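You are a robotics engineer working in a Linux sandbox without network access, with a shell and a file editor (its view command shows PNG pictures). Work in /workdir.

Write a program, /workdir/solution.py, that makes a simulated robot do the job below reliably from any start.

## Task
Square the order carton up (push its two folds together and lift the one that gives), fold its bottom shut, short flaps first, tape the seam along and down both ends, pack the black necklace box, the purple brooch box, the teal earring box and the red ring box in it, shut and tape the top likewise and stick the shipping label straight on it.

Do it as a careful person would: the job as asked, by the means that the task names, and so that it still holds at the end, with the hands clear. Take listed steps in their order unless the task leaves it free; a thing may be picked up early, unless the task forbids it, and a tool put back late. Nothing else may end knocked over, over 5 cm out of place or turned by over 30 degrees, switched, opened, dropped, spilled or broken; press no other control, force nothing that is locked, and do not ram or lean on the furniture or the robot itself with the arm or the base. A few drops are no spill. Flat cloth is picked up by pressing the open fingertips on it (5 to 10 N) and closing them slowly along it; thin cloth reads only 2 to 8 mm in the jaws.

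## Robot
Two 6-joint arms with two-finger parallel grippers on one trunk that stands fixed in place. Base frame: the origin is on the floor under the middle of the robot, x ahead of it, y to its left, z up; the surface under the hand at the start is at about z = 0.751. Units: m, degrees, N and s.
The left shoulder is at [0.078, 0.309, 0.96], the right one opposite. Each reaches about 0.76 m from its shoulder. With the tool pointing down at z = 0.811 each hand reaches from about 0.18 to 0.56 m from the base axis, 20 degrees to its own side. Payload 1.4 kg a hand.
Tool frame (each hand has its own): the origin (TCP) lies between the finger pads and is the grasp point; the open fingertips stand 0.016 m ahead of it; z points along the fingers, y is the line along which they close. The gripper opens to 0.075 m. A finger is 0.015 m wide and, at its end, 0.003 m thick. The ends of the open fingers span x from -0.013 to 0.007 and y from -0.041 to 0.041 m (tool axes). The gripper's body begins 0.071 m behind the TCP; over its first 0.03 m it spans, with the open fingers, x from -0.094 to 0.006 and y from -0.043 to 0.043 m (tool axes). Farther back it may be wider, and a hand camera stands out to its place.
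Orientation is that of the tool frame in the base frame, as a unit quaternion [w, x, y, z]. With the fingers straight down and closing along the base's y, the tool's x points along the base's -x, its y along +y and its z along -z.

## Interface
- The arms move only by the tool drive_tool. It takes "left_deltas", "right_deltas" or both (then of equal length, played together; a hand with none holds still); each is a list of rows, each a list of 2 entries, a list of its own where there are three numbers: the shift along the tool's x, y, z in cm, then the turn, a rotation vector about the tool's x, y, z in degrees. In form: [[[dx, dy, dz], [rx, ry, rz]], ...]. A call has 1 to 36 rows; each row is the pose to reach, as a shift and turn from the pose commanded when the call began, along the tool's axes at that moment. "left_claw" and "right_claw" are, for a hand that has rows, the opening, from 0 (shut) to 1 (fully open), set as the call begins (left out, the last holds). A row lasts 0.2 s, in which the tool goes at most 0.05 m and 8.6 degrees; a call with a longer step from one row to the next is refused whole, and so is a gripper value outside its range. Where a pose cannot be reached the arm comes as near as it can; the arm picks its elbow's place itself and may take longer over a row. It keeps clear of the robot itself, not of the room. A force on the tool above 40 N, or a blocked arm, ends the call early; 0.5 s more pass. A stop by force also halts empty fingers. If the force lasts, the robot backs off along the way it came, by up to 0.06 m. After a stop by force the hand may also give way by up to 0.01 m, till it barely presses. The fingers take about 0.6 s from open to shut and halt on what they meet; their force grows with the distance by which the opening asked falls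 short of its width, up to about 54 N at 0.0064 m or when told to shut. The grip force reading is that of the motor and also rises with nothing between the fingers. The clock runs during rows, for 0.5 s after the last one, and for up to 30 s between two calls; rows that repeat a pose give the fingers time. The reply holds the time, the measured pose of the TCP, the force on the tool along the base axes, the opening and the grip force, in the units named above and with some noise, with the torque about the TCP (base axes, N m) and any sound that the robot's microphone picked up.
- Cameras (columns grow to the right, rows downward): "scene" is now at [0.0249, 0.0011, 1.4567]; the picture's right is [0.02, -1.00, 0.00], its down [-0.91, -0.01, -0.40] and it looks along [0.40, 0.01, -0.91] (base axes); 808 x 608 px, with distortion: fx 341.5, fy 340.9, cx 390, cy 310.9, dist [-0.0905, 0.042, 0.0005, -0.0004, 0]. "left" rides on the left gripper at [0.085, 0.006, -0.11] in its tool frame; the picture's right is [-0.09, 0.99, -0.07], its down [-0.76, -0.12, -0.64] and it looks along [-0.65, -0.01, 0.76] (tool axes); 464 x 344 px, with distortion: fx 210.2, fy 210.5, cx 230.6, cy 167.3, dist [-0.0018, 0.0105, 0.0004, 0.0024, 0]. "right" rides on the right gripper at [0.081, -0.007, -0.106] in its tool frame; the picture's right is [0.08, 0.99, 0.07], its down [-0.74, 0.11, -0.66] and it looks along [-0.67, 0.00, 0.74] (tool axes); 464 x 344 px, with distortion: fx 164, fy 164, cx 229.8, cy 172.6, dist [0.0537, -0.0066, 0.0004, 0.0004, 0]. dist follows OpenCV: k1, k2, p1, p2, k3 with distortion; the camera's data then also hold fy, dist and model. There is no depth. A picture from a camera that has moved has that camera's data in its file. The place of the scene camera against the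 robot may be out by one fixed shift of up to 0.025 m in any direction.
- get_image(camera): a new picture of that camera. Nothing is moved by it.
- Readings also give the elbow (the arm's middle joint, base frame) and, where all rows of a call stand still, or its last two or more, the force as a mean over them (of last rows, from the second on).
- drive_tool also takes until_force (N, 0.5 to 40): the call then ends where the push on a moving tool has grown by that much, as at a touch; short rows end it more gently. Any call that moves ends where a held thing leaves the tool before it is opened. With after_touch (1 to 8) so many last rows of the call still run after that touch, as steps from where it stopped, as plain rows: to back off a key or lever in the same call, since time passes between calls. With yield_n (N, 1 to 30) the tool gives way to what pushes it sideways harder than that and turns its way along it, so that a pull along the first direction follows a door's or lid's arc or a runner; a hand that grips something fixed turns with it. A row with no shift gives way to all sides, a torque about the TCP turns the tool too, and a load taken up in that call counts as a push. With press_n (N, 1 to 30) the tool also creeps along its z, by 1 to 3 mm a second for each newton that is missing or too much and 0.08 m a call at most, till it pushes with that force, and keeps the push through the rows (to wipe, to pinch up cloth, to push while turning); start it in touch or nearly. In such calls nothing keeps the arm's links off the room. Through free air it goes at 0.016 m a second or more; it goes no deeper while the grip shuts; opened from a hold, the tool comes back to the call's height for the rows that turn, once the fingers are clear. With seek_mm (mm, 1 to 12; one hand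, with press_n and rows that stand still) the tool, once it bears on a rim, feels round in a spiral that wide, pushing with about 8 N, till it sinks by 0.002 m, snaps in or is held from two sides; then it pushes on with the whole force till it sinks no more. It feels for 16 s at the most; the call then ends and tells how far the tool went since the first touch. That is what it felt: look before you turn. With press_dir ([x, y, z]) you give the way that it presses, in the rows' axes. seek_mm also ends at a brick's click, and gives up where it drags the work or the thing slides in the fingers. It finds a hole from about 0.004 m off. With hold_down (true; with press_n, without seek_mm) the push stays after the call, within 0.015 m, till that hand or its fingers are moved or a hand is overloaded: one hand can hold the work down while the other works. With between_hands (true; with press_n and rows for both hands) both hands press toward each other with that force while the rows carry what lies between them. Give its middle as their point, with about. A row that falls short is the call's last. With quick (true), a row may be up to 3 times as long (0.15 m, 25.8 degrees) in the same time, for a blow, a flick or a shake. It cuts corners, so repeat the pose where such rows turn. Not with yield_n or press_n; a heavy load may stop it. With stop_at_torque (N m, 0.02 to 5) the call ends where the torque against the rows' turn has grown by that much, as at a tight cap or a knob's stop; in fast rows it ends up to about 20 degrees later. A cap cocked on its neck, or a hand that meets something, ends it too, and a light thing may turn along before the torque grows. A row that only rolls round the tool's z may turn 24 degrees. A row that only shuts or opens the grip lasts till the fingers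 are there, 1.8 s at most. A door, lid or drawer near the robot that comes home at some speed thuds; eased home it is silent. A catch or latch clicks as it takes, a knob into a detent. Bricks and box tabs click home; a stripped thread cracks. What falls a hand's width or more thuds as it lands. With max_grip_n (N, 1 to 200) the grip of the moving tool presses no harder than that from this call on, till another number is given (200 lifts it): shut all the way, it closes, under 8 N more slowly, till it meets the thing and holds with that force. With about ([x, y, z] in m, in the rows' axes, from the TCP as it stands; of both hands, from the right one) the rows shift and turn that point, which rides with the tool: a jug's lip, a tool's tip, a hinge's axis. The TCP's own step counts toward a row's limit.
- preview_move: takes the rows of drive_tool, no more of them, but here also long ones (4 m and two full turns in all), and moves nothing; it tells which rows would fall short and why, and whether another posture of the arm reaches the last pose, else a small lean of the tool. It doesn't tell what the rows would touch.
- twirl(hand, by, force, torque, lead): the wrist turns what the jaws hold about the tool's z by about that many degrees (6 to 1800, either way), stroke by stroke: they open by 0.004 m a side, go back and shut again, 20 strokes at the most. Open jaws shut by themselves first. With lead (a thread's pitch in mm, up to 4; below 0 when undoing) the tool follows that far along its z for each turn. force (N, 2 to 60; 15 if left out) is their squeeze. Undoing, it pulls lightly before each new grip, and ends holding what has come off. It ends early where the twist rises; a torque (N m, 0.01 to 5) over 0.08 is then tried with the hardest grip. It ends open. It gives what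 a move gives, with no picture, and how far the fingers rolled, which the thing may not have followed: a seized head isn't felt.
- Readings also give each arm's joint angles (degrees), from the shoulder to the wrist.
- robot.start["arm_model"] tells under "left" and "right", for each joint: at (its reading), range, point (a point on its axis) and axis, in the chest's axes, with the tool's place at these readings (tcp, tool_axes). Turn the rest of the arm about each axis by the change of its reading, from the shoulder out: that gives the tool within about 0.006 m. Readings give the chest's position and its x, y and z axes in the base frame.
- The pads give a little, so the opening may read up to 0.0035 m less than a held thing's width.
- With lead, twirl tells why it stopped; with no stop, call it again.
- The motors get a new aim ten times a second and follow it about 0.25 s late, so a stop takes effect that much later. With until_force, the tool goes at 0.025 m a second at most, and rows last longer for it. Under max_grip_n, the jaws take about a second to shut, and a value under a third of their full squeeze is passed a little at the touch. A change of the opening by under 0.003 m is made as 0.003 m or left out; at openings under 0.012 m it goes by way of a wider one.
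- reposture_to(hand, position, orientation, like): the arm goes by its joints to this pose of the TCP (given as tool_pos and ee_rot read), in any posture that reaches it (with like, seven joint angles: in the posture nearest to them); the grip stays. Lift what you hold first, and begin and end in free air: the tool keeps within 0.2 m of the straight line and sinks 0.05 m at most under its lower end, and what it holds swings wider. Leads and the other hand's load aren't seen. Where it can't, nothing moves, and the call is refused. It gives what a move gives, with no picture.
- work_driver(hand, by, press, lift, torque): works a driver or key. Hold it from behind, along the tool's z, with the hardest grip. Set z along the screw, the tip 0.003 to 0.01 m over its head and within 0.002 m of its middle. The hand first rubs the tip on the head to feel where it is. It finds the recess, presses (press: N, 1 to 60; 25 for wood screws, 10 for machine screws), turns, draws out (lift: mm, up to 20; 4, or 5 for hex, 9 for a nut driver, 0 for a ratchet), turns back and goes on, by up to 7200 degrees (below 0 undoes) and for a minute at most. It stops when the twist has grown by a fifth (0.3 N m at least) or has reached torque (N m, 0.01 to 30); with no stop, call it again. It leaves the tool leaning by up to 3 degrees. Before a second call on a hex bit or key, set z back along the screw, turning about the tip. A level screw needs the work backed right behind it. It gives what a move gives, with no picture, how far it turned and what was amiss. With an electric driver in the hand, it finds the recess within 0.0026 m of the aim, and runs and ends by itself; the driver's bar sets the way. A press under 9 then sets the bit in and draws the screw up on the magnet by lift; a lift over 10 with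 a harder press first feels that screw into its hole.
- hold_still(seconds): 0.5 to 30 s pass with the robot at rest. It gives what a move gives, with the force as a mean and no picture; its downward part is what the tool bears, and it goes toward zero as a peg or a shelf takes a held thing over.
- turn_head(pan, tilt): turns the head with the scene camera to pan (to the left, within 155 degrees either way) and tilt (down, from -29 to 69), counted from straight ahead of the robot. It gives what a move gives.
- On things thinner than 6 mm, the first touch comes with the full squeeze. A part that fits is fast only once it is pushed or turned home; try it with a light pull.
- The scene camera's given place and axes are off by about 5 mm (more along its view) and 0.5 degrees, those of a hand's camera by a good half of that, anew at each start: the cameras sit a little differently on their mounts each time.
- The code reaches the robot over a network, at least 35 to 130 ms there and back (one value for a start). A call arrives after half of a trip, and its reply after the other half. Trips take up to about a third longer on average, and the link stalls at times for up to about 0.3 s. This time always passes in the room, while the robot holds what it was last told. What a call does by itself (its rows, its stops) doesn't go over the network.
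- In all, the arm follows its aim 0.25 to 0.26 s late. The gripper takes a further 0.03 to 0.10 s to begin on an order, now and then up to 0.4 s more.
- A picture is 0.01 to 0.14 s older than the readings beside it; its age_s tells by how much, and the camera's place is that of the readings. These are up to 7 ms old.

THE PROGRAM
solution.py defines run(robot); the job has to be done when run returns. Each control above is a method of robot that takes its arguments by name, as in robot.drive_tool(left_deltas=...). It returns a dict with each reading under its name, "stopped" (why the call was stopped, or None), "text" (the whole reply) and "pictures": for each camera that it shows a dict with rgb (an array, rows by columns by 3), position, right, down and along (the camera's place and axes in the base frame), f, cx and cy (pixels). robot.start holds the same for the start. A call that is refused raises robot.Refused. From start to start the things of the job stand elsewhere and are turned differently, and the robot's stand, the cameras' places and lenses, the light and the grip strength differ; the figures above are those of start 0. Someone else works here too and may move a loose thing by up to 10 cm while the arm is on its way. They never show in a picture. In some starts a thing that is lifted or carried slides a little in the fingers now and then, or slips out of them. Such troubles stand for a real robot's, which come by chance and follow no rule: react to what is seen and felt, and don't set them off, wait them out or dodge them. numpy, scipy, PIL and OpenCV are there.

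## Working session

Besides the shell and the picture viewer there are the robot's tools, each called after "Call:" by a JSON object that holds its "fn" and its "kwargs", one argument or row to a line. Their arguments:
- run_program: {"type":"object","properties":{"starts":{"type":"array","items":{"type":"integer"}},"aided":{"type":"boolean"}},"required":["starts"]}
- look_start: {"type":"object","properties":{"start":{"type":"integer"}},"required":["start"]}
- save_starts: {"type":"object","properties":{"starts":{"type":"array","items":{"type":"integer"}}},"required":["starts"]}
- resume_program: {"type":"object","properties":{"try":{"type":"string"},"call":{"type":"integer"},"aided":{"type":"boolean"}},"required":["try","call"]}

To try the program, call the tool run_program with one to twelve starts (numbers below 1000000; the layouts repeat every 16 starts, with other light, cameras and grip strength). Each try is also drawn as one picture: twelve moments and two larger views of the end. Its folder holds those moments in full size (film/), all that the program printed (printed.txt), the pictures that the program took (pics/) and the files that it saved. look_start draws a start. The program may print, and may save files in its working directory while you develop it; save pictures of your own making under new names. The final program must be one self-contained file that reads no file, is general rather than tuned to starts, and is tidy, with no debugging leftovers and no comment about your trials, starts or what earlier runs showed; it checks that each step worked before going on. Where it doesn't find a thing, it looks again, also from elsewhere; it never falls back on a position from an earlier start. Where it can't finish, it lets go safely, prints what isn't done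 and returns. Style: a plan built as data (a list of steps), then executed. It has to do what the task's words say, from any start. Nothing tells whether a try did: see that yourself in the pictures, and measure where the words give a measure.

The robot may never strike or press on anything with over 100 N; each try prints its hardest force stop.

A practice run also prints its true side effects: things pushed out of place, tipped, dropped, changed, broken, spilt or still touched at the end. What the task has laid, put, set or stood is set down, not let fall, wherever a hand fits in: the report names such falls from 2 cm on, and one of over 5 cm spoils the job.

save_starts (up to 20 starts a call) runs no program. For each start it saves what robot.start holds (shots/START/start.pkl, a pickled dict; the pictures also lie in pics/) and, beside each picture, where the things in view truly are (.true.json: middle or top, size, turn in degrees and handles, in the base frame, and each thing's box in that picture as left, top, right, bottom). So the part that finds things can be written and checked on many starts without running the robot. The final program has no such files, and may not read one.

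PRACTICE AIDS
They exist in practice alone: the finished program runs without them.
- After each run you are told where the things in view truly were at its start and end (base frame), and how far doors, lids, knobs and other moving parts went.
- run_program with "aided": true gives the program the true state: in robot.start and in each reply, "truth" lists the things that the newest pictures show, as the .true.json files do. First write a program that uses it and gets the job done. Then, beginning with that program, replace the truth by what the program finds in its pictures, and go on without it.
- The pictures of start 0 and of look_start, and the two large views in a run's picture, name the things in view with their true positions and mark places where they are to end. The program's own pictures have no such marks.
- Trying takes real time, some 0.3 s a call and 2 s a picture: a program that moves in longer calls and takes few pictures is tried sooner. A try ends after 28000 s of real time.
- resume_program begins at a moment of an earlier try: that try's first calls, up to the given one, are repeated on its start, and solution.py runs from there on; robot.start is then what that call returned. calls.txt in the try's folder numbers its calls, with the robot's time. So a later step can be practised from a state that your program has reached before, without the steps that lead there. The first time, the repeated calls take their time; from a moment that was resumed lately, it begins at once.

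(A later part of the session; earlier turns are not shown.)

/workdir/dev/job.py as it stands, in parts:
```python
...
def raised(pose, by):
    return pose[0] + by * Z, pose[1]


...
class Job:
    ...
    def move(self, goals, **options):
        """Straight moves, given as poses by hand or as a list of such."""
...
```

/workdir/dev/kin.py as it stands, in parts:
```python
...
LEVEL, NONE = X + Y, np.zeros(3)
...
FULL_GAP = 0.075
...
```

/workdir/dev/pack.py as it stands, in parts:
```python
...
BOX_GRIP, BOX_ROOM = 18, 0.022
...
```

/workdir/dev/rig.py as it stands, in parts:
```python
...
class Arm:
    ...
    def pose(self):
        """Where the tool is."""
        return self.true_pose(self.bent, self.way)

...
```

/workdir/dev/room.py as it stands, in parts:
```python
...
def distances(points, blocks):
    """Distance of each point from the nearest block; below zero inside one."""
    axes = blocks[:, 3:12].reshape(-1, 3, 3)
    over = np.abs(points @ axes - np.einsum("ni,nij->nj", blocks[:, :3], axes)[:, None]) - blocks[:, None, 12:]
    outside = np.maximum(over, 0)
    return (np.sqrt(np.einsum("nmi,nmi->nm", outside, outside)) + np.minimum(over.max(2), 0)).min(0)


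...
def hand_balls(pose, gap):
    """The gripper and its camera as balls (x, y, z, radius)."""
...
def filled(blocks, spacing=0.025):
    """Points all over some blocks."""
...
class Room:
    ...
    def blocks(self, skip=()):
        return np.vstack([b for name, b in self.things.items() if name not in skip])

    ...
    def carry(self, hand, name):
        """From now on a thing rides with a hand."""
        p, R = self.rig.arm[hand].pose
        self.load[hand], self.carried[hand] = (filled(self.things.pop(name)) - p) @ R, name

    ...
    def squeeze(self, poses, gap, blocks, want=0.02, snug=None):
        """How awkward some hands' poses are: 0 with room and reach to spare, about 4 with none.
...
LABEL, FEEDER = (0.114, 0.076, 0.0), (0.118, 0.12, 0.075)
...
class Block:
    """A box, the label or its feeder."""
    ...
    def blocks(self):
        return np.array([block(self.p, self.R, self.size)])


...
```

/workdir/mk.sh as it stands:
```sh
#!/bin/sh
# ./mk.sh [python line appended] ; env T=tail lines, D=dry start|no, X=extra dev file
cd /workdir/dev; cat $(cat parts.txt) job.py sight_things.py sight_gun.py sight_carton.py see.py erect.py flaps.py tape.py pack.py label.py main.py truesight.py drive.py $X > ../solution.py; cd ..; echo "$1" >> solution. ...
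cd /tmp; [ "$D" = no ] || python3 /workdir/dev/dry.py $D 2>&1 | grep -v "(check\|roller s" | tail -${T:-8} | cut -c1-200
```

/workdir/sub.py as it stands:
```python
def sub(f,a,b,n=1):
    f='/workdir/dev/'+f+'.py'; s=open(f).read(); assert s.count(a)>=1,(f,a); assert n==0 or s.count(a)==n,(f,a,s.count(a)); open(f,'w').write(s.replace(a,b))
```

Call:
{"fn": "resume_program", "kwargs": {
  "try": "113_start571",
  "call": 340,
  "aided": true
}}

```text
start 571: the program ran to its end; ended at 675 s after 48 calls; force stops 0; side effects: order label is still touched; picture: runs/115_start571/film.png
truly, at the start (base frame, m): black necklace box middle [0.503, 0.251, 0.767], turned 124.0 degrees; order carton inside top [0.503, -0.051, 0.829], turned -135.0 degrees; purple brooch box middle [0.437, 0.131, 0.769], turned 19.0 degrees; teal earring box middle [0.532, 0.101, 0.768], turned -110.0 degrees; red ring box middle [0.6, 0.167, 0.773], turned -106.0 degrees; shipping label middle [0.689, 0.095, 0.828], turned -95.0 degrees; order carton back bottom flap middle [0.371, -0.123, 0.763], turned to 0.0 degrees (shut 90.0, open 0.0); order carton right bottom flap middle [0.35, -0.149, 0.757], turned to -0.0 degrees (shut 90.0, open 0.0); order carton back wall middle [0.431, -0.183, 0.763], turned to 178.0 degrees (shut 90.0, open 0.0); order carton front bottom flap middle [0.474, -0.021, 0.755], turned to 0.0 degrees (shut 90.0, open 0.0); order carton left bottom flap middle [0.499, 0.0, 0.761], turned to 0.0 degrees (shut 90.0, open 0.0); order carton back top flap middle [0.49, -0.242, 0.763], turned to 0.0 degrees (shut 90.0, open 0.0); order carton left wall middle [0.556, -0.057, 0.761], turned to 2.0 degrees (shut 90.0, open 0.0); order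 carton front top flap middle [0.593, -0.14, 0.755], turned to 0.0 degrees (shut 90.0, open 0.0); order carton left top flap middle [0.613, -0.114, 0.761], turned to 0.0 degrees (shut 90.0, open 0.0)
truly, at the end (base frame, m): order carton middle [0.348, -0.371, 0.802], turned 89.0 degrees; black necklace box middle [0.382, -0.335, 0.774], turned -10.0 degrees; purple brooch box middle [0.468, -0.321, 0.776], turned -1.0 degrees; teal earring box middle [0.458, -0.432, 0.775], turned -13.0 degrees; red ring box middle [0.6, 0.167, 0.773], turned -106.0 degrees; shipping label middle [0.305, -0.557, 1.037], turned 135.0 degrees; order carton front top flap middle [0.348, -0.371, 0.886], turned to -0.1 degrees (shut 90.0, open 0.0); order carton left top flap middle [0.421, -0.475, 0.883], turned to 0.0 degrees (shut 90.0, open 0.0); order carton left wall middle [0.421, -0.475, 0.802], turned to 87.4 degrees (shut 90.0, open 0.0); order carton back top flap middle [0.497, -0.366, 0.886], turned to -1.3 degrees (shut 90.0, open 0.0); order carton right top flap middle [0.423, -0.263, 0.883], turned to 1.2 degrees (shut 90.0, open 0.0); order carton back wall middle [0.496, -0.366, 0.802], turned to 92.6 degrees (shut 90.0, open 0.0); order carton back bottom flap middle [0.459, -0.366, 0.755], turned to 90.2 degrees (shut 90.0, open 0.0); order carton right wall middle [0.424, -0.262, 0.802], turned to 87.4 degrees (shut 90.0, open 0.0); red tape gun middle [0.557, -0.457, 0.782], turned 39.0 degrees
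truly, parts that move: order carton back bottom flap turns from 90 (shut) to 0 (open) degrees: 0 at the start, 0 to 90.2 on the way, 90.2 at the end; order carton right bottom flap turns from 90 (shut) to 0 (open) degrees: -0 at the start, -0 to 89.9 on the way, 89.9 at the end; order carton back wall turns from 90 (shut) to 0 (open) degrees: 178 at the start, 92.6 to 178 on the way, 92.6 at the end; order carton front bottom flap turns from 90 (shut) to 0 (open) degrees: 0 at the start, 0 to 90.2 on the way, 90.2 at the end; order carton left bottom flap turns from 90 (shut) to 0 (open) degrees: 0 at the start, 0 to 89.9 on the way, 89.9 at the end; order carton back top flap turns from 90 (shut) to 0 (open) degrees: 0 at the start, -1.8 to 1.4 on the way, -1.3 at the end; order carton left wall turns from 90 (shut) to 0 (open) degrees: 2 at the start, 2 to 87.4 on the way, 87.4 at the end; order carton front top flap turns from 90 (shut) to 0 (open) degrees: 0 at the start, -0.1 to 0 on the way, -0.1 at the end
TROUBLE 6 pack_box the teal earring box is not between the fingers #345
NO 6 is_packed
```

```bash
cd /workdir && cat runs/115_start571/log.txt | cut -c1-200 | head -30
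```

```text
>> 6 2 pack_box
PIC 341s C[0.335,-0.369,0.802] y89 t90 gun[0.557,-0.457,0.782] y39 t0 kbf=90 ktf=1.4 label[0.689,0.095,0.828] y-95 t0 lbf=90 lw=87 rtf=1.2
  SEE teal earring box s 3.13 [601 99] y163 ERR [-2 -1 -1] 2.4 
#342 t=596 l[605 97 836] e[0 -1 -4] f[1 0 -1] g71.8  
PIC 343l 
  SEE teal earring box l 2.97 [604 100] y161 ERR [1 1 -1] 0.4 
  aside [0. 0. 0.] [  0.    -28.344  -0.005 -11.26 ] [np.float64(4.4), np.float64(4.5), np.float64(4.5)]
#344 t=597 l[609 94 820] e[0 -5 40] f[10 -1 -16] g71.6  label[0.689,0.095,0.829] y-95 t0
#345 t=603 l[609 97 793] e[1 -2 13] f[3 0 -5] g0.0  label[0.689,0.095,0.828] y-95 t0
TROUBLE pack_box the teal earring box is not between the fingers [2701, 2611] pick_box(job, "left", name, grasp_to_pass)
PIC 346s 
>> 6 - let_go
#348 t=605 l[610 97 793] e[2 -2 13] f[3 0 -5] g0.0  
#349 t=606 l[609 96 793] e[0 -3 14] f[4 0 -6] g14.8  label[0.69,0.095,0.828] y-95 t2
#350 t=607 l[606 98 827] e[-2 -2 -2] f[0 0 0] g15.0  label[0.69,0.095,0.829] y-95 t0
#351 t=610 l[325 413 1013] e[2 -4 -2] f[0 0 1] g15.0  
>> 6 - look_again
PIC 352s 
  SEE carton s 0.60 [406 -367] y-91 sk93 [1 0 1 1] ERR [1 0 -1] -0.0 sk0 [1 0 -1 0] 
PIC 353s 
  SEE tape gun s 0.50 [575 -425] y-140 A ERR [-4 1 -1] -179.0 
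PIC 354s 
  SEE tape gun s 0.50 [575 -425] y-140 A ERR [-4 1 -1] -179.0 
#355 t=616 r[510 -431 987] e[-3 1 0] f[0 0 0] g74.8  
#356 t=616 r[510 -430 987] e[-2 2 0] f[0 0 0] g74.8  
PIC 357r 
#358 t=619 r[260 -513 1019] e[2 -2 -1] f[0 0 1] g74.8  fbf=90
  SEE tape gun r 0.99 [575 -429] y39 A ERR [-4 -3 -1] 0.0 
>> 6 - is_packed
   NO
```

```bash
cd /workdir && sed -n 31,70p runs/115_start571/log.txt | cut -c1-200; grep -n "SEE label" runs/113_start571/log.txt | cut -c1-160; ls runs/115_start571/pics | head -30; ls runs/115_start571/film
```

```text
>> 6 0 place_carton
PIC 359s 
  SEE carton s 0.60 [406 -367] y-91 sk93 [1 0 1 1] ERR [1 -1 -1] 0.0 sk0 [1 0 -1 0] 
CHECKPOINT place_carton 1.4 s 359
>> 6 1 take_out_fallen_box
CHECKPOINT take_out_fallen_box 0.0 s 359
>> 6 2 pack_box
PIC 360s 
  SEE teal earring box s 3.21 [599 94] y163 ERR [-2 -1 -1] 2.1 
#361 t=624 l[594 94 839] e[-1 -2 -1] f[0 0 1] g71.6  
PIC 362l 
  SEE teal earring box l 3.01 [602 96] y162 ERR [1 1 -1] 0.6 
  aside [0. 0. 0.] [  0.    -27.177   0.005  -7.755] [np.float64(2.7), np.float64(4.3), np.float64(7.4)]
#363 t=626 l[596 97 778] e[-1 -1 -2] f[0 0 -1] g71.6  
#364 t=628 l[594 98 773] e[-3 0 -7] f[0 0 1] g50.8  
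#365 t=630 l[598 96 827] e[1 -1 -3] f[1 0 0] g50.8  label[0.69,0.095,0.833] y-95 t12
#366 t=634 l[388 -81 828] e[-3 0 -2] f[1 -1 -1] g50.8  label[0.463,-0.126,0.814] y-125 t28 rbf=90
#367 t=635 l[387 -80 778] e[-4 0 -1] f[0 0 0] g50.8  label[0.465,-0.127,0.771] y-126 t19
#368 t=636 l[387 -81 778] e[-3 0 -1] f[0 0 0] g67.8  label[0.465,-0.128,0.77] y-126 t18
#369 t=637 l[389 -82 830] e[-1 -1 0] f[0 0 1] g67.8  
#370 t=641 l[326 418 1014] e[4 0 0] f[0 0 1] g67.8  
PIC 371s 
  SEE teal earring box s 2.39 [386 -81] y131 ERR [-5 6 -1] -0.1 
#372 t=646 r[392 -94 842] e[-4 -2 0] f[0 0 1] g71.8  kw=93 rw=87
PIC 373r 
  SEE teal earring box r 3.10 [392 -87] y130 ERR [0 1 -1] -0.8 
  aside [0. 0. 0.] [ 0.    17.    -0.014  0.    -0.002] [0.0, 0.0, 0.0]
#374 t=648 r[400 -97 781] e[-1 1 -1] f[0 0 1] g71.8  label[0.464,-0.133,0.77] y-126 t18
#375 t=651 r[400 -98 778] e[-1 -1 -4] f[0 0 1] g49.4  label[0.455,-0.144,0.792] y-134 t66
#376 t=652 r[400 -98 830] e[-1 -1 -2] f[0 0 1] g49.4  label[0.449,-0.144,0.841] y-133 t68
#377 t=657 r[401 -399 970] e[-2 1 -1] f[0 0 0] g49.4  label[0.392,-0.337,0.98] y10 t76
PIC 378s 
  SEE carton s 0.59 [406 -367] y-91 sk93 [1 0 0 1] ERR [0 -1 -1] -0.3 sk0 [1 0 -1 0] here 0.59 gulf 1
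#379 t=662 r[416 -408 803] e[-1 -3 3] f[1 -1 -2] g49.4  label[0.417,-0.355,0.822] y-60 t83
#380 t=663 r[415 -406 799] e[-2 -1 -1] f[0 0 0] g61.4  label[0.412,-0.352,0.801] y-20 t51
#381 t=664 r[417 -406 823] e[1 -1 -2] f[-1 1 1] g61.4  
#382 t=665 r[416 -413 814] e[-3 0 -2] f[0 0 1] g61.4  
#383 t=666 r[416 -413 814] e[-3 0 -2] f[0 0 0] g0.0  label[0.414,-0.352,0.799] y-10 t42
#384 t=668 r[394 -412 799] e[9 0 8] f[0 -1 -2] g0.0  C[0.335,-0.37,0.802] y89 t90 ktf=-1.8 label[0.406,-0.35,0.794] y-171 t145
#385 t=670 r[414 -413 814] e[0 0 -1] f[-1 1 2] g0.0  C[0.348,-0.371,0.802] y89 t90 ktf=-1.3 label[0.419,-0.348,0.802] y-134 t104
34:  SEE label s 2.49 [683 94] y-5 ERR [-2 -1 -1] -0.4 
869:  SEE label s 2.52 [683 94] y-5 ERR [-3 0 -1] -0.4 
872:  SEE label s 2.54 [683 94] y-5 ERR [-3 0 -1] -0.4 
887:  SEE label s 0.76 [447 -232] y-45 ERR [-1 3 1] -0.0 droop 28
908:  SEE label s 2.52 [442 -232] y-45 ERR [0 1 0] -0.0 
386_scene.json
386_scene.png
387_scene.json
387_scene.png
389_left.json
389_left.png
392_scene.json
392_scene.png
398_scene.json
398_scene.png
399_scene.json
399_scene.png
400_scene.json
400_scene.png
403_right.json
403_right.png
405_scene.json
405_scene.png
406_scene.json
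406_scene.png
408_left.json
408_left.png
417_scene.json
417_scene.png
419_right.json
419_right.png
424_scene.json
424_scene.png
433_right.json
433_right.png
00_592s.png
01_592s.png
02_592s.png
03_603s.png
04_610s.png
05_612s.png
06_612s.png
07_619s.png
08_621s.png
09_641s.png
10_657s.png
11_675s.png
```

```bash
cd /workdir && python3 - <<'EOP'
from PIL import Image
d='runs/115_start571/'
a=Image.open(d+'pics/389_left.png').convert('RGB').resize((696,516))
s=Image.open(d+'pics/392_scene.png').convert('RGB'); print(s.size)
s0=Image.open(d+'pics/386_scene.png').convert('RGB')
f=Image.open(d+'film/03_603s.png').convert('RGB'); print(f.size)
box=(270,120,442,249)
m=Image.new('RGB',(1392,1032))
m.paste(a,(0,0)); m.paste(s0.crop(box).resize((688,516),Image.LANCZOS),(696,0)); m.paste(s.crop(box).resize((688,516),Image.LANCZOS),(696,516)); m.paste(f.resize((696,int(696*f.size[1]/f.size[0]))),(0,516))
m.save('/tmp/v.png')
EOP
```

```text
(808, 608)
(640, 400)
```

View /tmp/v.png

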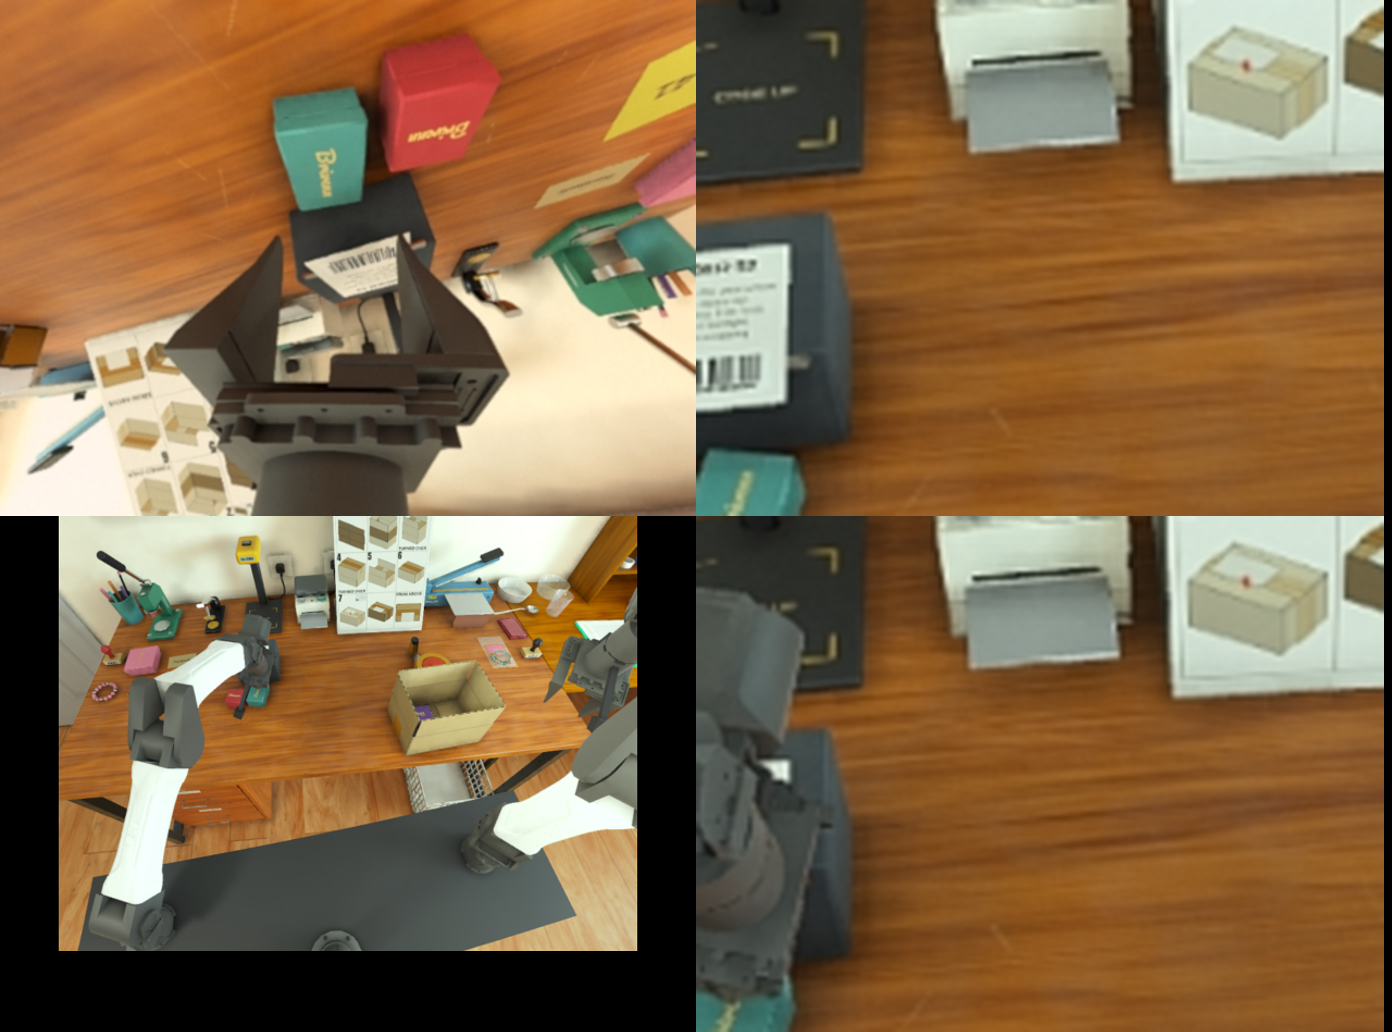

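```bash
cd /workdir && cat dev/label.py; grep -n '"label"' dev/{room,job,see,erect,flaps,tape,pack,main}.py | cut -c1-160
```

```text
# ---------------------------------------------------------------- the label

LABEL_BITE, DROOP = 0.014, 28


def pinch_label(point, way, askew, pitch, gap=0.0):
    """The left hand's pose with its lower fingertip at a point. However askew it grips, the label's short edges stay level."""
    R = turn(cross(way, Z), pitch - 90) @ leaning(turn(Z, askew) @ way, 90) @ turn(Z, -90)
    return point - R @ (TIP + gap / 2 * Y), R


def take_label(job):
    """Pinch the label where it stands out from the feeder."""
    if "left" in job.room.carried:
        return
    check("label" in job.room.things, "the label is no longer on its feeder")
    room, label = job.room, see_label(job)
    way = label.R[:, 0] * np.sign(label.R[0, 0])
    grip, blocks = label.p - (LABEL[0] / 2 - LABEL_BITE) * way, room.blocks(["label", "feeder"])
    x, _ = tune(lambda x: sum(room.squeeze({"left": pinch_label(grip - back * way, way, *x)}, 0.03, blocks) for back in (0, 0.04)),
                [0, 80], [8, 5], 4, 15)
    job.go("left", pinch_label(grip - 0.045 * way, way, *x), 0.03)
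    check(np.linalg.norm(see_label(job).p - label.p) < 0.006, "the label has been moved")
    job.move({"left": pinch_label(grip, way, *x)}, step=0.01)
    job.rig.settle("left")
    job.jaws("left", 0, rows=4, max_grip_n=200)
    room.carry("left", "label")
    job.hold = x[0]
    job.move({"left": pinch_label(grip + 0.05 * Z, way, *x)}, step=0.006)
    job.move({"left": pinch_label(grip + 0.11 * Z, way, x[0], 77)}, step=0.015)


def is_labelled(job):
    c = job.carton
    try:
        label = see(job, "label", lambda view: find_label(view, c.lid, 0.05, c.place[2] + np.arange(-30, 31, 6)), 1.5, c.p)
    except Trouble:
        return False
    return abs(bearing(c.R.T @ label.R[:, 0])) < 8


def stick_label(job):
    """The left hand lays the label on the lid, far edge first; the right pins it while the left peels off, and presses it on."""
    room, c = job.room, job.carton
    u, v = c.R[:, 0], c.R[:, 1]
    spot, free = c.lid - 0.025 * v, LABEL[0] - LABEL_BITE
    askew, amiss = job.hold, NONE

    def lay(slope, pitch, shift=NONE, gap=0.0):
        tip = spot + LABEL[0] / 2 * u - turn(v, slope) @ u * free
        return pinch_label(tip + shift - amiss, u, askew, pitch, gap)

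    def press(x, along, across=0.0, up=0.0):
        return touch(spot + along * u + across * v + up * Z, -Z, leaning(turn(Z, x[0]) @ X, x[1]) @ turn(Z, x[2]))

    log('  hold %.0f' % job.hold)
    job.go("left", lay(DROOP, 77, 0.045 * Z))
    check_unmoved(job)
    for _ in range(3):
        job.move({"left": lay(DROOP, 77, 0.02 * Z)})
        label = see_held_label(job, u)
        error, twist = (label.p - spot + LABEL[0] / 2 * (label.R[:, 0] - u)) * LEVEL, bearing(c.R.T @ label.R[:, 0])
        if np.linalg.norm(error) < 0.006 and abs(twist) < 2.5:
            break
        askew, amiss = askew - twist, amiss + error - free * math.radians(twist) * v
    room.drop("left")
    blocks = room.blocks(["carton"])
    x, _ = tune(lambda x: room.squeeze({"left": lay(3, 66), "right": press(x, 0.025)}, 0, blocks), [20, 10, 0], [30, 15, 40], 4, 15)
    job.move({"left": [lay(DROOP, 77), lay(20, 74), lay(12, 70), lay(7, 67), lay(4, 66)]}, step=0.005)
    job.go("right", press(x, 0.025, 0, 0.04), 0)
    job.move({"right": press(x, 0.025)}, step=0.012)
    job.bear(right=-6 * Z)
    job.move({"left": lay(3, 66, gap=0.014)}, claws={"left": 0.016 / FULL_GAP}, rest=2)
    job.move({"left": lay(3, 66, -0.04 * u, 0.016)}, step=0.004)
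    job.move({"left": lay(3, 66, 0.03 * Z - 0.07 * u, 0.016)})
    job.park("left")
    job.bear(right=NONE)
    job.move({"right": press(x, 0.025, 0, 0.008)})
    dabs = [(along, across, up) for along in np.linspace(0.047, -0.047, 6) for across in (-0.018, 0.018) for up in (0.008, 0, 0, 0, 0, 0.008)]
    job.move({"right": [press(x, *dab) for dab in dabs]}, push={"right": [NONE, NONE, -7 * Z, -7 * Z, NONE, NONE] * (len(dabs) // 6)})
    job.move({"right": press(x, *dabs[-1][:2], 0.05)})
    job.park()
    see_carton(job)
dev/see.py:125:    label = job.note("label", see(job, "label", lambda view: find_label(view, near, 0.28, range(-54, 55, 6)), 1.8, near))
dev/see.py:163:        note_seen(job, "label", share, label, job.view, 'droop %.0f' % math.degrees(math.asin(-label.R[2, 0])))
dev/main.py:31:        if arm.gap < 0.008 and room.carried.get(hand, "label") != "label":
```

```bash
cd /workdir && cat > /tmp/e.py <<'EOP'
from sub import sub
sub('pack', '''def grasp_cost(job, hand, name, box, pose):
    room = job.room
    others, table = room.blocks([name, "table"]), np.array(room.things["table"])
    return sum(room.squeeze({hand: p}, min(FULL_GAP, box.size[1] + BOX_ROOM), others, 0.015, table) for p in (pose, raised(pose, 0.06)))
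''', '''def from_label(job, points):
    """How near some points come to the space under the label, whose glue side is bare where it stands out from the feeder."""
    label = job.things["label"]
    return distances(points, Block(label.p - FEEDER[2] / 2 * Z, label.R, [*LABEL[:2], FEEDER[2]]).blocks()).min()


def grasp_cost(job, hand, name, box, pose):
    room, gap = job.room, min(FULL_GAP, box.size[1] + BOX_ROOM)
    others, table = room.blocks([name, "table"]), np.array(room.things["table"])
    return (sum(room.squeeze({hand: p}, gap, others, 0.015, table) for p in (pose, raised(pose, 0.06)))
            + 6 * max(0, 1 - from_label(job, hand_balls(pose, gap)[:, :3]) / 0.012) ** 2)
''')
sub('pack', '''    job.room.carry(hand, name)
    job.move({hand: raised(pose, 0.05)}, step=0.015)
''', '''    job.room.carry(hand, name)
    out = NONE
    while from_label(job, filled(box.blocks()) + out) < 0.015:
        out = out - 0.01 * job.things["label"].R[:, 0]
    job.move({hand: [(pose[0] + out + up * Z, pose[1]) for up in (0.01, 0.05)]}, step=0.015)
''')
EOP
PYTHONPATH=. python3 /tmp/e.py; D=no ./mk.sh "RESUME=((113,571),340); UNTIL=(7,0)"; grep -n "def line" -A48 dev/rig.py
```

```text
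190:    def line(self, goals, step=0.025, claws=None, rest=0, spin=7.5, push=None, **options):
191-        """Straight moves through lists of poses; the hands pass their k-th poses together.
192-
193-        push gives the force that a hand exerts at each pose, or at the last one.
194-        """
195-        goals = {h: g if isinstance(g, list) else [g] for h, g in goals.items()}
196-        legs = max(len(g) for g in goals.values())
197-        goals = {h: [self.arm[h].aim] + g + g[-1:] * (legs - len(g)) for h, g in goals.items()}
198-        rows = [max(1, *(math.ceil(max(d / step, a / spin) - 0.05) for d, a in (apart(*g[k:k + 2]) for g in goals.values())))
199-                for k in range(legs)]
200-        marks = [(k, (i + 1) / n) for k, n in enumerate(rows) for i in range(n)] + [(legs - 1, 1.0)] * rest
201-        paths = {h: [self.arm[h].joints(blend(g[k], g[k + 1], s)) for k, s in marks] for h, g in goals.items()}
202-        pushes = {}
203-        for h, force in (push or {}).items():
204-            if isinstance(force, list):
205-                force = [self.arm[h].push] + force
206-                pushes[h] = [force[k] + s * (force[k + 1] - force[k]) for k, s in marks]
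207-            else:
208-                pushes[h] = list(np.linspace(self.arm[h].push, force, len(marks) + 1)[1:])
209-        return self.play(paths, claws, pushes, **options)
210-
211-    def swing(self, goals, claws=None, step=0.05, spin=16):
212-        """Moves through free air that are straight in the joints; goals are poses or joint angles."""
213-        goals = {h: g if isinstance(g, list) else [g] for h, g in goals.items()}
214-        paths = {h: [self.arm[h].want] for h in goals}
215-        for k in range(max(len(g) for g in goals.values())):
216-            to = {h: g[min(k, len(g) - 1)] for h, g in goals.items()}
217-            to = {h: self.arm[h].joints(g) if isinstance(g, tuple) else g for h, g in to.items()}
218-            n = 1
219-            for h in goals:
220-                poses = [self.arm[h].kin.pose(q) for q in np.linspace(paths[h][-1], to[h], 7)]
221-                n = max(n, *(math.ceil(6 * max(d / step, a / spin)) for d, a in map(apart, poses, poses[1:])))
222-            for h in goals:
223-                paths[h] += list(np.linspace(paths[h][-1], to[h], n + 1)[1:])
224-        return self.play({h: path[1:] for h, path in paths.items()}, claws)
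225-
226-    def settle(self, *hands, within=0.0012, tries=2):
227-        """In free air, take out what sticking joints have left of the last move."""
228-        for _ in range(tries):
229-            poses = {}
230-            for h in hands:
231-                arm = self.arm[h]
232-                miss = arm.want + arm.PLAY * arm.way - arm.q
233-                if np.linalg.norm(arm.kin.pose(arm.q + miss)[0] - arm.kin.pose(arm.q)[0]) > within:
234-                    lag, lead = arm.lag(arm.q), arm.kin.joints(*arm.sent) - arm.q
235-                    moving = np.abs(miss) > 0.08
236-                    way = np.sign(miss)
237-                    lead = np.where(moving, miss + np.where(lead * way > 0.6 * lag, lead, 0.85 * way * lag), lead)
238-                    poses[h] = [arm.kin.pose(np.clip(arm.q + np.clip(lead, -2.5, 2.5), arm.kin.LOW + 0.3, arm.kin.HIGH - 0.3))]
```

Call:
{"fn": "resume_program", "kwargs": {
  "try": "113_start571",
  "call": 340,
  "aided": true
}}

```text
start 571: the program ran to its end; ended at 647 s after 29 calls; force stops 0; side effects: none; picture: runs/116_start571/film.png
truly, at the start (base frame, m): black necklace box middle [0.503, 0.251, 0.767], turned 124.0 degrees; order carton inside top [0.503, -0.051, 0.829], turned -135.0 degrees; purple brooch box middle [0.437, 0.131, 0.769], turned 19.0 degrees; teal earring box middle [0.532, 0.101, 0.768], turned -110.0 degrees; red ring box middle [0.6, 0.167, 0.773], turned -106.0 degrees; shipping label middle [0.689, 0.095, 0.828], turned -95.0 degrees; order carton back bottom flap middle [0.371, -0.123, 0.763], turned to 0.0 degrees (shut 90.0, open 0.0); order carton right bottom flap middle [0.35, -0.149, 0.757], turned to -0.0 degrees (shut 90.0, open 0.0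); order carton back wall middle [0.431, -0.183, 0.763], turned to 178.0 degrees (shut 90.0, open 0.0); order carton front bottom flap middle [0.474, -0.021, 0.755], turned to 0.0 degrees (shut 90.0, open 0.0); order carton left bottom flap middle [0.499, 0.0, 0.761], turned to 0.0 degrees (shut 90.0, open 0.0); order carton back top flap middle [0.49, -0.242, 0.763], turned to 0.0 degrees (shut 90.0, open 0.0); order carton left wall middle [0.556, -0.057, 0.761], turned to 2.0 degrees (shut 90.0, open 0.0); order carton front top flap middle [0.593, -0.14, 0.755], turned to 0.0 degrees (shut 90.0, open 0.0); order carton left top flap middle [0.613, -0.114, 0.761], turned to 0.0 degrees (shut 90.0, open 0.0)
truly, at the end (base frame, m): order carton middle [0.335, -0.369, 0.802], turned 89.0 degrees; black necklace box middle [0.369, -0.333, 0.774], turned -10.0 degrees; purple brooch box middle [0.431, -0.32, 0.776], turned -4.0 degrees; teal earring box middle [0.449, -0.421, 0.775], turned -4.0 degrees; red ring box middle [0.6, 0.167, 0.773], turned -106.0 degrees; shipping label middle [0.689, 0.095, 0.828], turned -95.0 degrees; order carton left top flap middle [0.408, -0.474, 0.883], turned to 0.0 degrees (shut 90.0, open 0.0); order carton front top flap middle [0.335, -0.369, 0.886], turned to -0.1 degrees (shut 90.0, open 0.0); order carton left wall middle [0.408, -0.474, 0.802], turned to 87.4 degrees (shut 90.0, open 0.0); order carton back top flap middle [0.484, -0.365, 0.886], turned to -1.5 degrees (shut 90.0, open 0.0); order carton right top flap middle [0.41, -0.261, 0.883], turned to 1.2 degrees (shut 90.0, open 0.0); order carton back wall middle [0.483, -0.365, 0.802], turned to 92.6 degrees (shut 90.0, open 0.0); order carton back bottom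 flap middle [0.446, -0.364, 0.755], turned to 90.2 degrees (shut 90.0, open 0.0); order carton right wall middle [0.411, -0.26, 0.802], turned to 87.4 degrees (shut 90.0, open 0.0); red tape gun middle [0.557, -0.457, 0.782], turned 39.0 degrees
truly, parts that move: order carton back bottom flap turns from 90 (shut) to 0 (open) degrees: 0 at the start, 0 to 90.2 on the way, 90.2 at the end; order carton right bottom flap turns from 90 (shut) to 0 (open) degrees: -0 at the start, -0 to -0 on the way, -0 at the end; order carton back wall turns from 90 (shut) to 0 (open) degrees: 178 at the start, 92.6 to 178 on the way, 92.6 at the end; order carton front bottom flap turns from 90 (shut) to 0 (open) degrees: 0 at the start, 0 to 90.2 on the way, 90.2 at the end; order carton left bottom flap turns from 90 (shut) to 0 (open) degrees: 0 at the start, 0 to 89.9 on the way, 89.9 at the end; order carton back top flap turns from 90 (shut) to 0 (open) degrees: 0 at the start, -2.9 to 1.4 on the way, -1.5 at the end; order carton left wall turns from 90 (shut) to 0 (open) degrees: 2 at the start, 2 to 87.4 on the way, 87.4 at the end; order carton front top flap turns from 90 (shut) to 0 (open) degrees: 0 at the start, -0.1 to 0 on the way, -0.1 at the end
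```

```bash
cd /workdir && cat runs/116_start571/log.txt | cut -c1-200 | head -30
```

```text
>> 6 2 pack_box
PIC 341s C[0.335,-0.369,0.802] y89 t90 gun[0.557,-0.457,0.782] y39 t0 kbf=90 ktf=1.4 label[0.689,0.095,0.828] y-95 t0 lbf=90 lw=87 rtf=1.2
  SEE teal earring box s 3.15 [601 99] y164 ERR [-2 -1 -1] 2.5 
#342 t=595 l[594 100 841] e[-1 -1 1] f[2 0 -1] g71.8  
PIC 343l 
  SEE teal earring box l 2.49 [596 103] y166 ERR [-6 3 -1] 5.0 
  aside [-1. -5.  0.] [  0.    -51.899   0.006  -9.233] [np.float64(4.9), np.float64(7.0), np.float64(10.4)]
#344 t=597 l[588 99 778] e[-2 0 -2] f[1 0 0] g71.8  
#345 t=599 l[588 100 778] e[-1 1 -2] f[0 0 0] g50.8  
#346 t=601 l[557 103 825] e[-2 1 -5] f[-1 0 2] g50.8  
  tune set_box_down [0.394 -0.085 130] 0.7 0:lsnug-2@-38
#347 t=605 l[387 -78 827] e[-4 3 -3] f[0 -1 0] g49.2  
#348 t=607 l[391 -83 785] e[1 -3 5] f[1 -2 -2] g49.2  
#349 t=608 l[390 -83 780] e[0 -2 0] f[-1 1 0] g68.0  
#350 t=609 l[391 -83 829] e[0 -2 -1] f[-1 2 2] g68.0  
#351 t=612 l[325 418 1014] e[2 0 -1] f[0 0 2] g68.0  
PIC 352s 
  SEE teal earring box s 2.87 [400 -96] y128 ERR [0 0 -1] -0.3 
#353 t=618 r[408 -105 843] e[-1 2 1] f[0 -1 1] g71.8  
PIC 354r 
  SEE teal earring box r 3.87 [400 -96] y128 ERR [-1 0 -1] 0.0 
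  aside [0. 0. 0.] [ 0.    17.    -0.014  0.    -0.002] [0.0, 0.0, 0.0]
#355 t=620 r[406 -106 781] e[-2 1 -1] f[0 -1 1] g71.8  
#356 t=622 r[405 -107 779] e[-4 0 -3] f[0 -1 1] g48.8  
#357 t=624 r[406 -106 830] e[-2 1 -2] f[0 -1 2] g48.8  
#358 t=629 r[404 -400 971] e[0 0 0] f[0 0 1] g48.8  
PIC 359s 
  SEE carton s 0.59 [406 -367] y-91 sk93 [1 0 1 1] ERR [0 -1 -1] -0.2 sk0 [1 0 -1 0] here 0.59 gulf 1
#360 t=633 r[415 -405 799] e[-2 0 -1] f[0 0 1] g48.8  
#361 t=634 r[414 -405 798] e[-3 0 -2] f[0 0 1] g60.8  
```

```bash
cd /workdir && ./final.sh && cp solution.py dev/final_117.txt && grep -n "log(\|note_seen\|truth\|open(\|pickle" solution.py | head; sed -n 1,40p solution.py
```

```text
undefined set()
unused set() set()
2721 lines; longest 148
437:        return np.log(self.smooth) @ MIX.T
1334:    table = np.minimum(unlike(np.log(cv2.medianBlur(view.rgb, 101) + 12.0) @ MIX.T), 0.35)
"""Packs an order: squares a flat carton up, tapes its bottom, packs four boxes, tapes the top and sticks the label on.

The job is the list PLAN at the end of this file. Before it come the arms' model, the cameras and their calibration,
the room with its route finder, the finders for the things, and the actions of which the steps are made.
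Lengths are in metres, angles in degrees and forces in newtons; a pose is a pair of a point and a matrix of axes.
"""
import math
from collections import namedtuple
from contextlib import suppress
from functools import cached_property, partial
from itertools import pairwise, product

import cv2
import numpy as np
from scipy.optimize import least_squares
from scipy.sparse import csr_matrix
from scipy.spatial.distance import cdist
from scipy.spatial.transform import Rotation as Rot

X, Y, Z = np.eye(3)
LEVEL, NONE = X + Y, np.zeros(3)
HANDS = ("left", "right")
FULL_GAP = 0.075
TIP = np.array([0.0, 0.0, 0.015])


def cross(a, b):
    return np.array([a[1] * b[2] - a[2] * b[1], a[2] * b[0] - a[0] * b[2], a[0] * b[1] - a[1] * b[0]])


def unit(v):
    v = np.asarray(v, float)
    return v / np.linalg.norm(v)


def turn(axis, deg):
    """Rotation matrix about an axis."""
    x, y, z = unit(axis)
    k = np.array([[0, -z, y], [z, 0, -x], [-y, x, 0]])
    a = math.radians(deg)
```

Call:
{"fn": "run_program", "kwargs": {
  "starts": [704,721,738,755,772,789,806,823,840,857,874,891]
}}

```text
start 704: the program ran to its end; ended at 936 s after 530 calls; force stops 0; side effects: none; picture: runs/117_start704/film.png
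truly, at the start (base frame, m): black necklace box middle [0.35, 0.165, 0.765], turned 89.0 degrees; order carton inside top [0.371, -0.175, 0.827], turned -122.0 degrees; purple brooch box middle [0.334, 0.034, 0.767], turned 172.0 degrees; teal earring box middle [0.469, 0.064, 0.766], turned -102.0 degrees; red ring box middle [0.47, 0.169, 0.771], turned -96.0 degrees; shipping label middle [0.589, 0.061, 0.826], turned -97.0 degrees; order carton front bottom flap middle [0.335, -0.153, 0.753], turned to 0.0 degrees (shut 90.0, open 0.0); order carton back bottom flap middle [0.259, -0.276, 0.761], turned to 0.0 degrees (shut 90.0, open 0.0); order carton left bottom flap middle [0.355, -0.127, 0.759], turned to 0.0 degrees (shut 90.0, open 0.0); order carton back wall middle [0.331, -0.321, 0.761], turned to 178.0 degrees (shut 90.0, open 0.0); order carton left wall middle [0.424, -0.169, 0.759], turned to 2.0 degrees (shut 90.0, open 0.0); order carton front top flap middle [0.479, -0.241, 0.753], turned to 0.0 degrees (shut 90.0, open 0.0); order carton back top flap middle [0.403, -0.365, 0.761], turned to 0.0 degrees (shut 90.0, open 0.0); order carton left top flap middle [0.493, -0.212, 0.759], turned to 0.0 degrees (shut 90.0, open 0.0); red tape gun middle [0.433, -0.507, 0.78], turned 7.0 degrees; order slip middle [0.59, 0.346, 0.752], turned -51.0 degrees
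truly, at the end (base frame, m): order carton middle [0.403, -0.264, 0.8], turned 133.0 degrees; red ring box middle [0.489, -0.271, 0.777], turned 134.0 degrees; shipping label middle [0.433, -0.231, 0.849], turned -137.0 degrees; red tape gun middle [0.441, -0.512, 0.78], turned 22.0 degrees; order carton front top flap middle [0.429, -0.239, 0.847], turned to 90.3 degrees (shut 90.0, open 0.0); order slip middle [0.59, 0.346, 0.752], turned -51.0 degrees; order carton left top flap middle [0.501, -0.262, 0.844], turned to 90.0 degrees (shut 90.0, open 0.0); flower brooch middle [0.607, 0.462, 0.756], turned 173.0 degrees; order carton left wall middle [0.528, -0.288, 0.8], turned to 87.4 degrees (shut 90.0, open 0.0); bracelet sleeve middle [0.523, -0.737, 0.757], turned -97.0 degrees; order carton right top flap middle [0.407, -0.159, 0.844], turned to 90.0 degrees (shut 90.0, open 0.0); order carton back top flap middle [0.479, -0.183, 0.847], turned to 90.3 degrees (shut 90.0, open 0.0); bead bracelet middle [0.639, 0.559, 0.757]
truly, parts that move: order carton front bottom flap turns from 90 (shut) to 0 (open) degrees: 0 at the start, -3.5 to 90.4 on the way, 90.1 at the end; order carton back bottom flap turns from 90 (shut) to 0 (open) degrees: 0 at the start, -13.7 to 90.3 on the way, 90 at the end; order carton left bottom flap turns from 90 (shut) to 0 (open) degrees: 0 at the start, 0 to 162.2 on the way, 89.9 at the end; order carton back wall turns from 90 (shut) to 0 (open) degrees: 178 at the start, 45 to 178 on the way, 92.6 at the end; order carton left wall turns from 90 (shut) to 0 (open) degrees: 2 at the start, 2 to 135 on the way, 87.4 at the end; order carton front top flap turns from 90 (shut) to 0 (open) degrees: 0 at the start, -1.2 to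 90.3 on the way, 90.3 at the end; order carton back top flap turns from 90 (shut) to 0 (open) degrees: 0 at the start, -3.5 to 90.3 on the way, 90.3 at the end; order carton left top flap turns from 90 (shut) to 0 (open) degrees: 0 at the start, -0.5 to 128.6 on the way, 90 at the end
The order is packed, taped and labelled.

start 721: the program ran to its end; ended at 909 s after 500 calls; force stops 0; side effects: none; picture: runs/117_start721/film.png
truly, at the start (base frame, m): order carton middle [0.395, -0.194, 0.748], turned -89.0 degrees; black necklace box middle [0.345, 0.16, 0.76], turned -179.0 degrees; order carton inside top [0.353, -0.194, 0.822], turned -89.0 degrees; purple brooch box middle [0.308, 0.044, 0.762], turned -125.0 degrees; teal earring box middle [0.43, 0.061, 0.761], turned -117.0 degrees; red ring box middle [0.457, 0.141, 0.766], turned -132.0 degrees; shipping label middle [0.533, 0.03, 0.822], turned -90.0 degrees; order carton front bottom flap middle [0.311, -0.195, 0.748], turned to 0.0 degrees (shut 90.0, open 0.0); order carton left bottom flap middle [0.314, -0.162, 0.754], turned to 0.0 degrees (shut 90.0, open 0.0); order carton back bottom flap middle [0.313, -0.34, 0.756], turned to 0.0 degrees (shut 90.0, open 0.0); order carton left wall middle [0.395, -0.161, 0.754], turned to 2.0 degrees (shut 90.0, open 0.0); order carton back wall middle [0.397, -0.339, 0.756], turned to 178.0 degrees (shut 90.0, open 0.0); order carton front top flap middle [0.479, -0.193, 0.748], turned to 0.0 degrees (shut 90.0, open 0.0); order carton left top flap middle [0.475, -0.16, 0.754], turned to 0.0 degrees (shut 90.0, open 0.0); order carton back top flap middle [0.481, -0.337, 0.756], turned to 0.0 degrees (shut 90.0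, open 0.0); flower brooch middle [0.569, 0.436, 0.751], turned 174.0 degrees
truly, at the end (base frame, m): order carton middle [0.401, -0.268, 0.795], turned 134.0 degrees; red ring box middle [0.49, -0.278, 0.773], turned 43.0 degrees; shipping label middle [0.431, -0.232, 0.844], turned -137.0 degrees; red tape gun middle [0.455, -0.511, 0.775], turned 22.0 degrees; order carton front top flap middle [0.428, -0.243, 0.843], turned to 90.3 degrees (shut 90.0, open 0.0); flower brooch middle [0.569, 0.436, 0.751], turned 174.0 degrees; order slip middle [0.569, 0.321, 0.747], turned -91.0 degrees; order carton left top flap middle [0.5, -0.266, 0.839], turned to 90.0 degrees (shut 90.0, open 0.0); bead bracelet middle [0.599, 0.534, 0.753]; order carton left wall middle [0.526, -0.292, 0.795], turned to 87.3 degrees (shut 90.0, open 0.0); order carton right top flap middle [0.406, -0.163, 0.839], turned to 90.0 degrees (shut 90.0, open 0.0); order carton back top flap middle [0.477, -0.187, 0.843], turned to 90.3 degrees (shut 90.0, open 0.0); bracelet sleeve middle [0.506, -0.763, 0.752], turned -96.0 degrees; order carton right wall middle [0.379, -0.137, 0.795], turned to 87.3 degrees (shut 90.0, open 0.0); gift box lid middle [0.698, 0.419, 0.773], turned 177.0 degrees
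truly, parts that move: order carton front bottom flap turns from 90 (shut) to 0 (open) degrees: 0 at the start, -3.9 to 90.4 on the way, 90.1 at the end; order carton left bottom flap turns from 90 (shut) to 0 (open) degrees: 0 at the start, 0 to 165 on the way, 89.8 at the end; order carton back bottom flap turns from 90 (shut) to 0 (open) degrees: 0 at the start, -13.9 to 90.3 on the way, 90 at the end; order carton left wall turns from 90 (shut) to 0 (open) degrees: 2 at the start, 2 to 135 on the way, 87.3 at the end; order carton back wall turns from 90 (shut) to 0 (open) degrees: 178 at the start, 45 to 178 on the way, 92.7 at the end; order carton front top flap turns from 90 (shut) to 0 (open) degrees: 0 at the start, -1.1 to 90.4 on the way, 90.3 at the end; order carton left top flap turns from 90 (shut) to 0 (open) degrees: 0 at the start, -0.5 to 128.6 on the way, 90 at the end; order carton back top flap turns from 90 (shut) to 0 (open) degrees: 0 at the start, -2.2 to 90.3 on the way, 90.3 at the end
The order is packed, taped and labelled.

start 738: the program ran to its end; ended at 854 s after 511 calls; force stops 0; side effects: none; picture: runs/117_start738/film.png
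truly, at the start (base frame, m): order carton middle [0.402, -0.263, 0.756], turned -14.0 degrees; black necklace box middle [0.342, 0.07, 0.769], turned -110.0 degrees; order carton inside top [0.392, -0.304, 0.83], turned -14.0 degrees; purple brooch box middle [0.332, -0.029, 0.771], turned 73.0 degrees; teal earring box middle [0.425, -0.071, 0.77], turned -86.0 degrees; red ring box middle [0.472, 0.055, 0.775], turned -76.0 degrees; shipping label middle [0.575, -0.05, 0.83], turned -101.0 degrees; order carton left bottom flap middle [0.351, -0.333, 0.762], turned to 0.0 degrees (shut 90.0, open 0.0); order carton left wall middle [0.37, -0.255, 0.762], turned to 2.0 degrees (shut 90.0, open 0.0); order carton front bottom flap middle [0.381, -0.345, 0.756], turned to 0.0 degrees (shut 90.0, open 0.0); order carton left top flap middle [0.389, -0.177, 0.762], turned to 0.0 degrees (shut 90.0, open 0.0); order carton front top flap middle [0.422, -0.181, 0.756], turned to 0.0 degrees (shut 90.0, open 0.0); flower brooch middle [0.557, 0.351, 0.76], turned 176.0 degrees; order carton back wall middle [0.542, -0.298, 0.765], turned to 178.0 degrees (shut 90.0, open 0.0); order carton back bottom flap middle [0.522, -0.379, 0.765], turned to 0.0 degrees (shut 90.0, open 0.0); order carton back top flap middle [0.562, -0.216, 0.765], turned to 0.0 degrees (shut 90.0, open 0.0)
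truly, at the end (base frame, m): order carton middle [0.401, -0.265, 0.804], turned 133.0 degrees; order carton inside top [0.455, -0.214, 0.762], turned 133.0 degrees; red ring box middle [0.485, -0.27, 0.781], turned 133.0 degrees; shipping label middle [0.442, -0.236, 0.853], turned -137.0 degrees; red tape gun middle [0.428, -0.61, 0.784], turned 14.0 degrees; flower brooch middle [0.557, 0.351, 0.76], turned 176.0 degrees; order carton front top flap middle [0.428, -0.24, 0.851], turned to 90.3 degrees (shut 90.0, open 0.0); bead bracelet middle [0.583, 0.449, 0.761]; order carton left top flap middle [0.5, -0.263, 0.848], turned to 90.0 degrees (shut 90.0, open 0.0); order slip middle [0.557, 0.229, 0.755], turned -62.0 degrees; order carton left wall middle [0.526, -0.289, 0.804], turned to 87.3 degrees (shut 90.0, open 0.0); order carton right top flap middle [0.406, -0.16, 0.848], turned to 90.0 degrees (shut 90.0, open 0.0); order carton back top flap middle [0.477, -0.184, 0.851], turned to 90.3 degrees (shut 90.0, open 0.0); gift box lid middle [0.686, 0.337, 0.782], turned 179.0 degrees; order carton right wall middle [0.379, -0.134, 0.804], turned to 87.3 degrees (shut 90.0, open 0.0)
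truly, parts that move: order carton left bottom flap turns from 90 (shut) to 0 (open) degrees: 0 at the start, -0.1 to 161.8 on the way, 89.9 at the end; order carton left wall turns from 90 (shut) to 0 (open) degrees: 2 at the start, 2 to 135 on the way, 87.3 at the end; order carton front bottom flap turns from 90 (shut) to 0 (open) degrees: 0 at the start, -4.6 to 90.4 on the way, 90.1 at the end; order carton left top flap turns from 90 (shut) to 0 (open) degrees: 0 at the start, -1.4 to 128.5 on the way, 90 at the end; order carton front top flap turns from 90 (shut) to 0 (open) degrees: 0 at the start, -0.8 to 90.3 on the way, 90.3 at the end; order carton back wall turns from 90 (shut) to 0 (open) degrees: 178 at the start, 45 to 178 on the way, 92.7 at the end; order carton back bottom flap turns from 90 (shut) to 0 (open) degrees: 0 at the start, -22.6 to 90.3 on the way, 90.1 at the end; order carton back top flap turns from 90 (shut) to 0 (open) degrees: 0 at the start, -2.5 to 90.3 on the way, 90.3 at the end
The order is packed, taped and labelled.

start 755: the program ran to its end; ended at 816 s after 482 calls; force stops 0; side effects: none; picture: runs/117_start755/film.png
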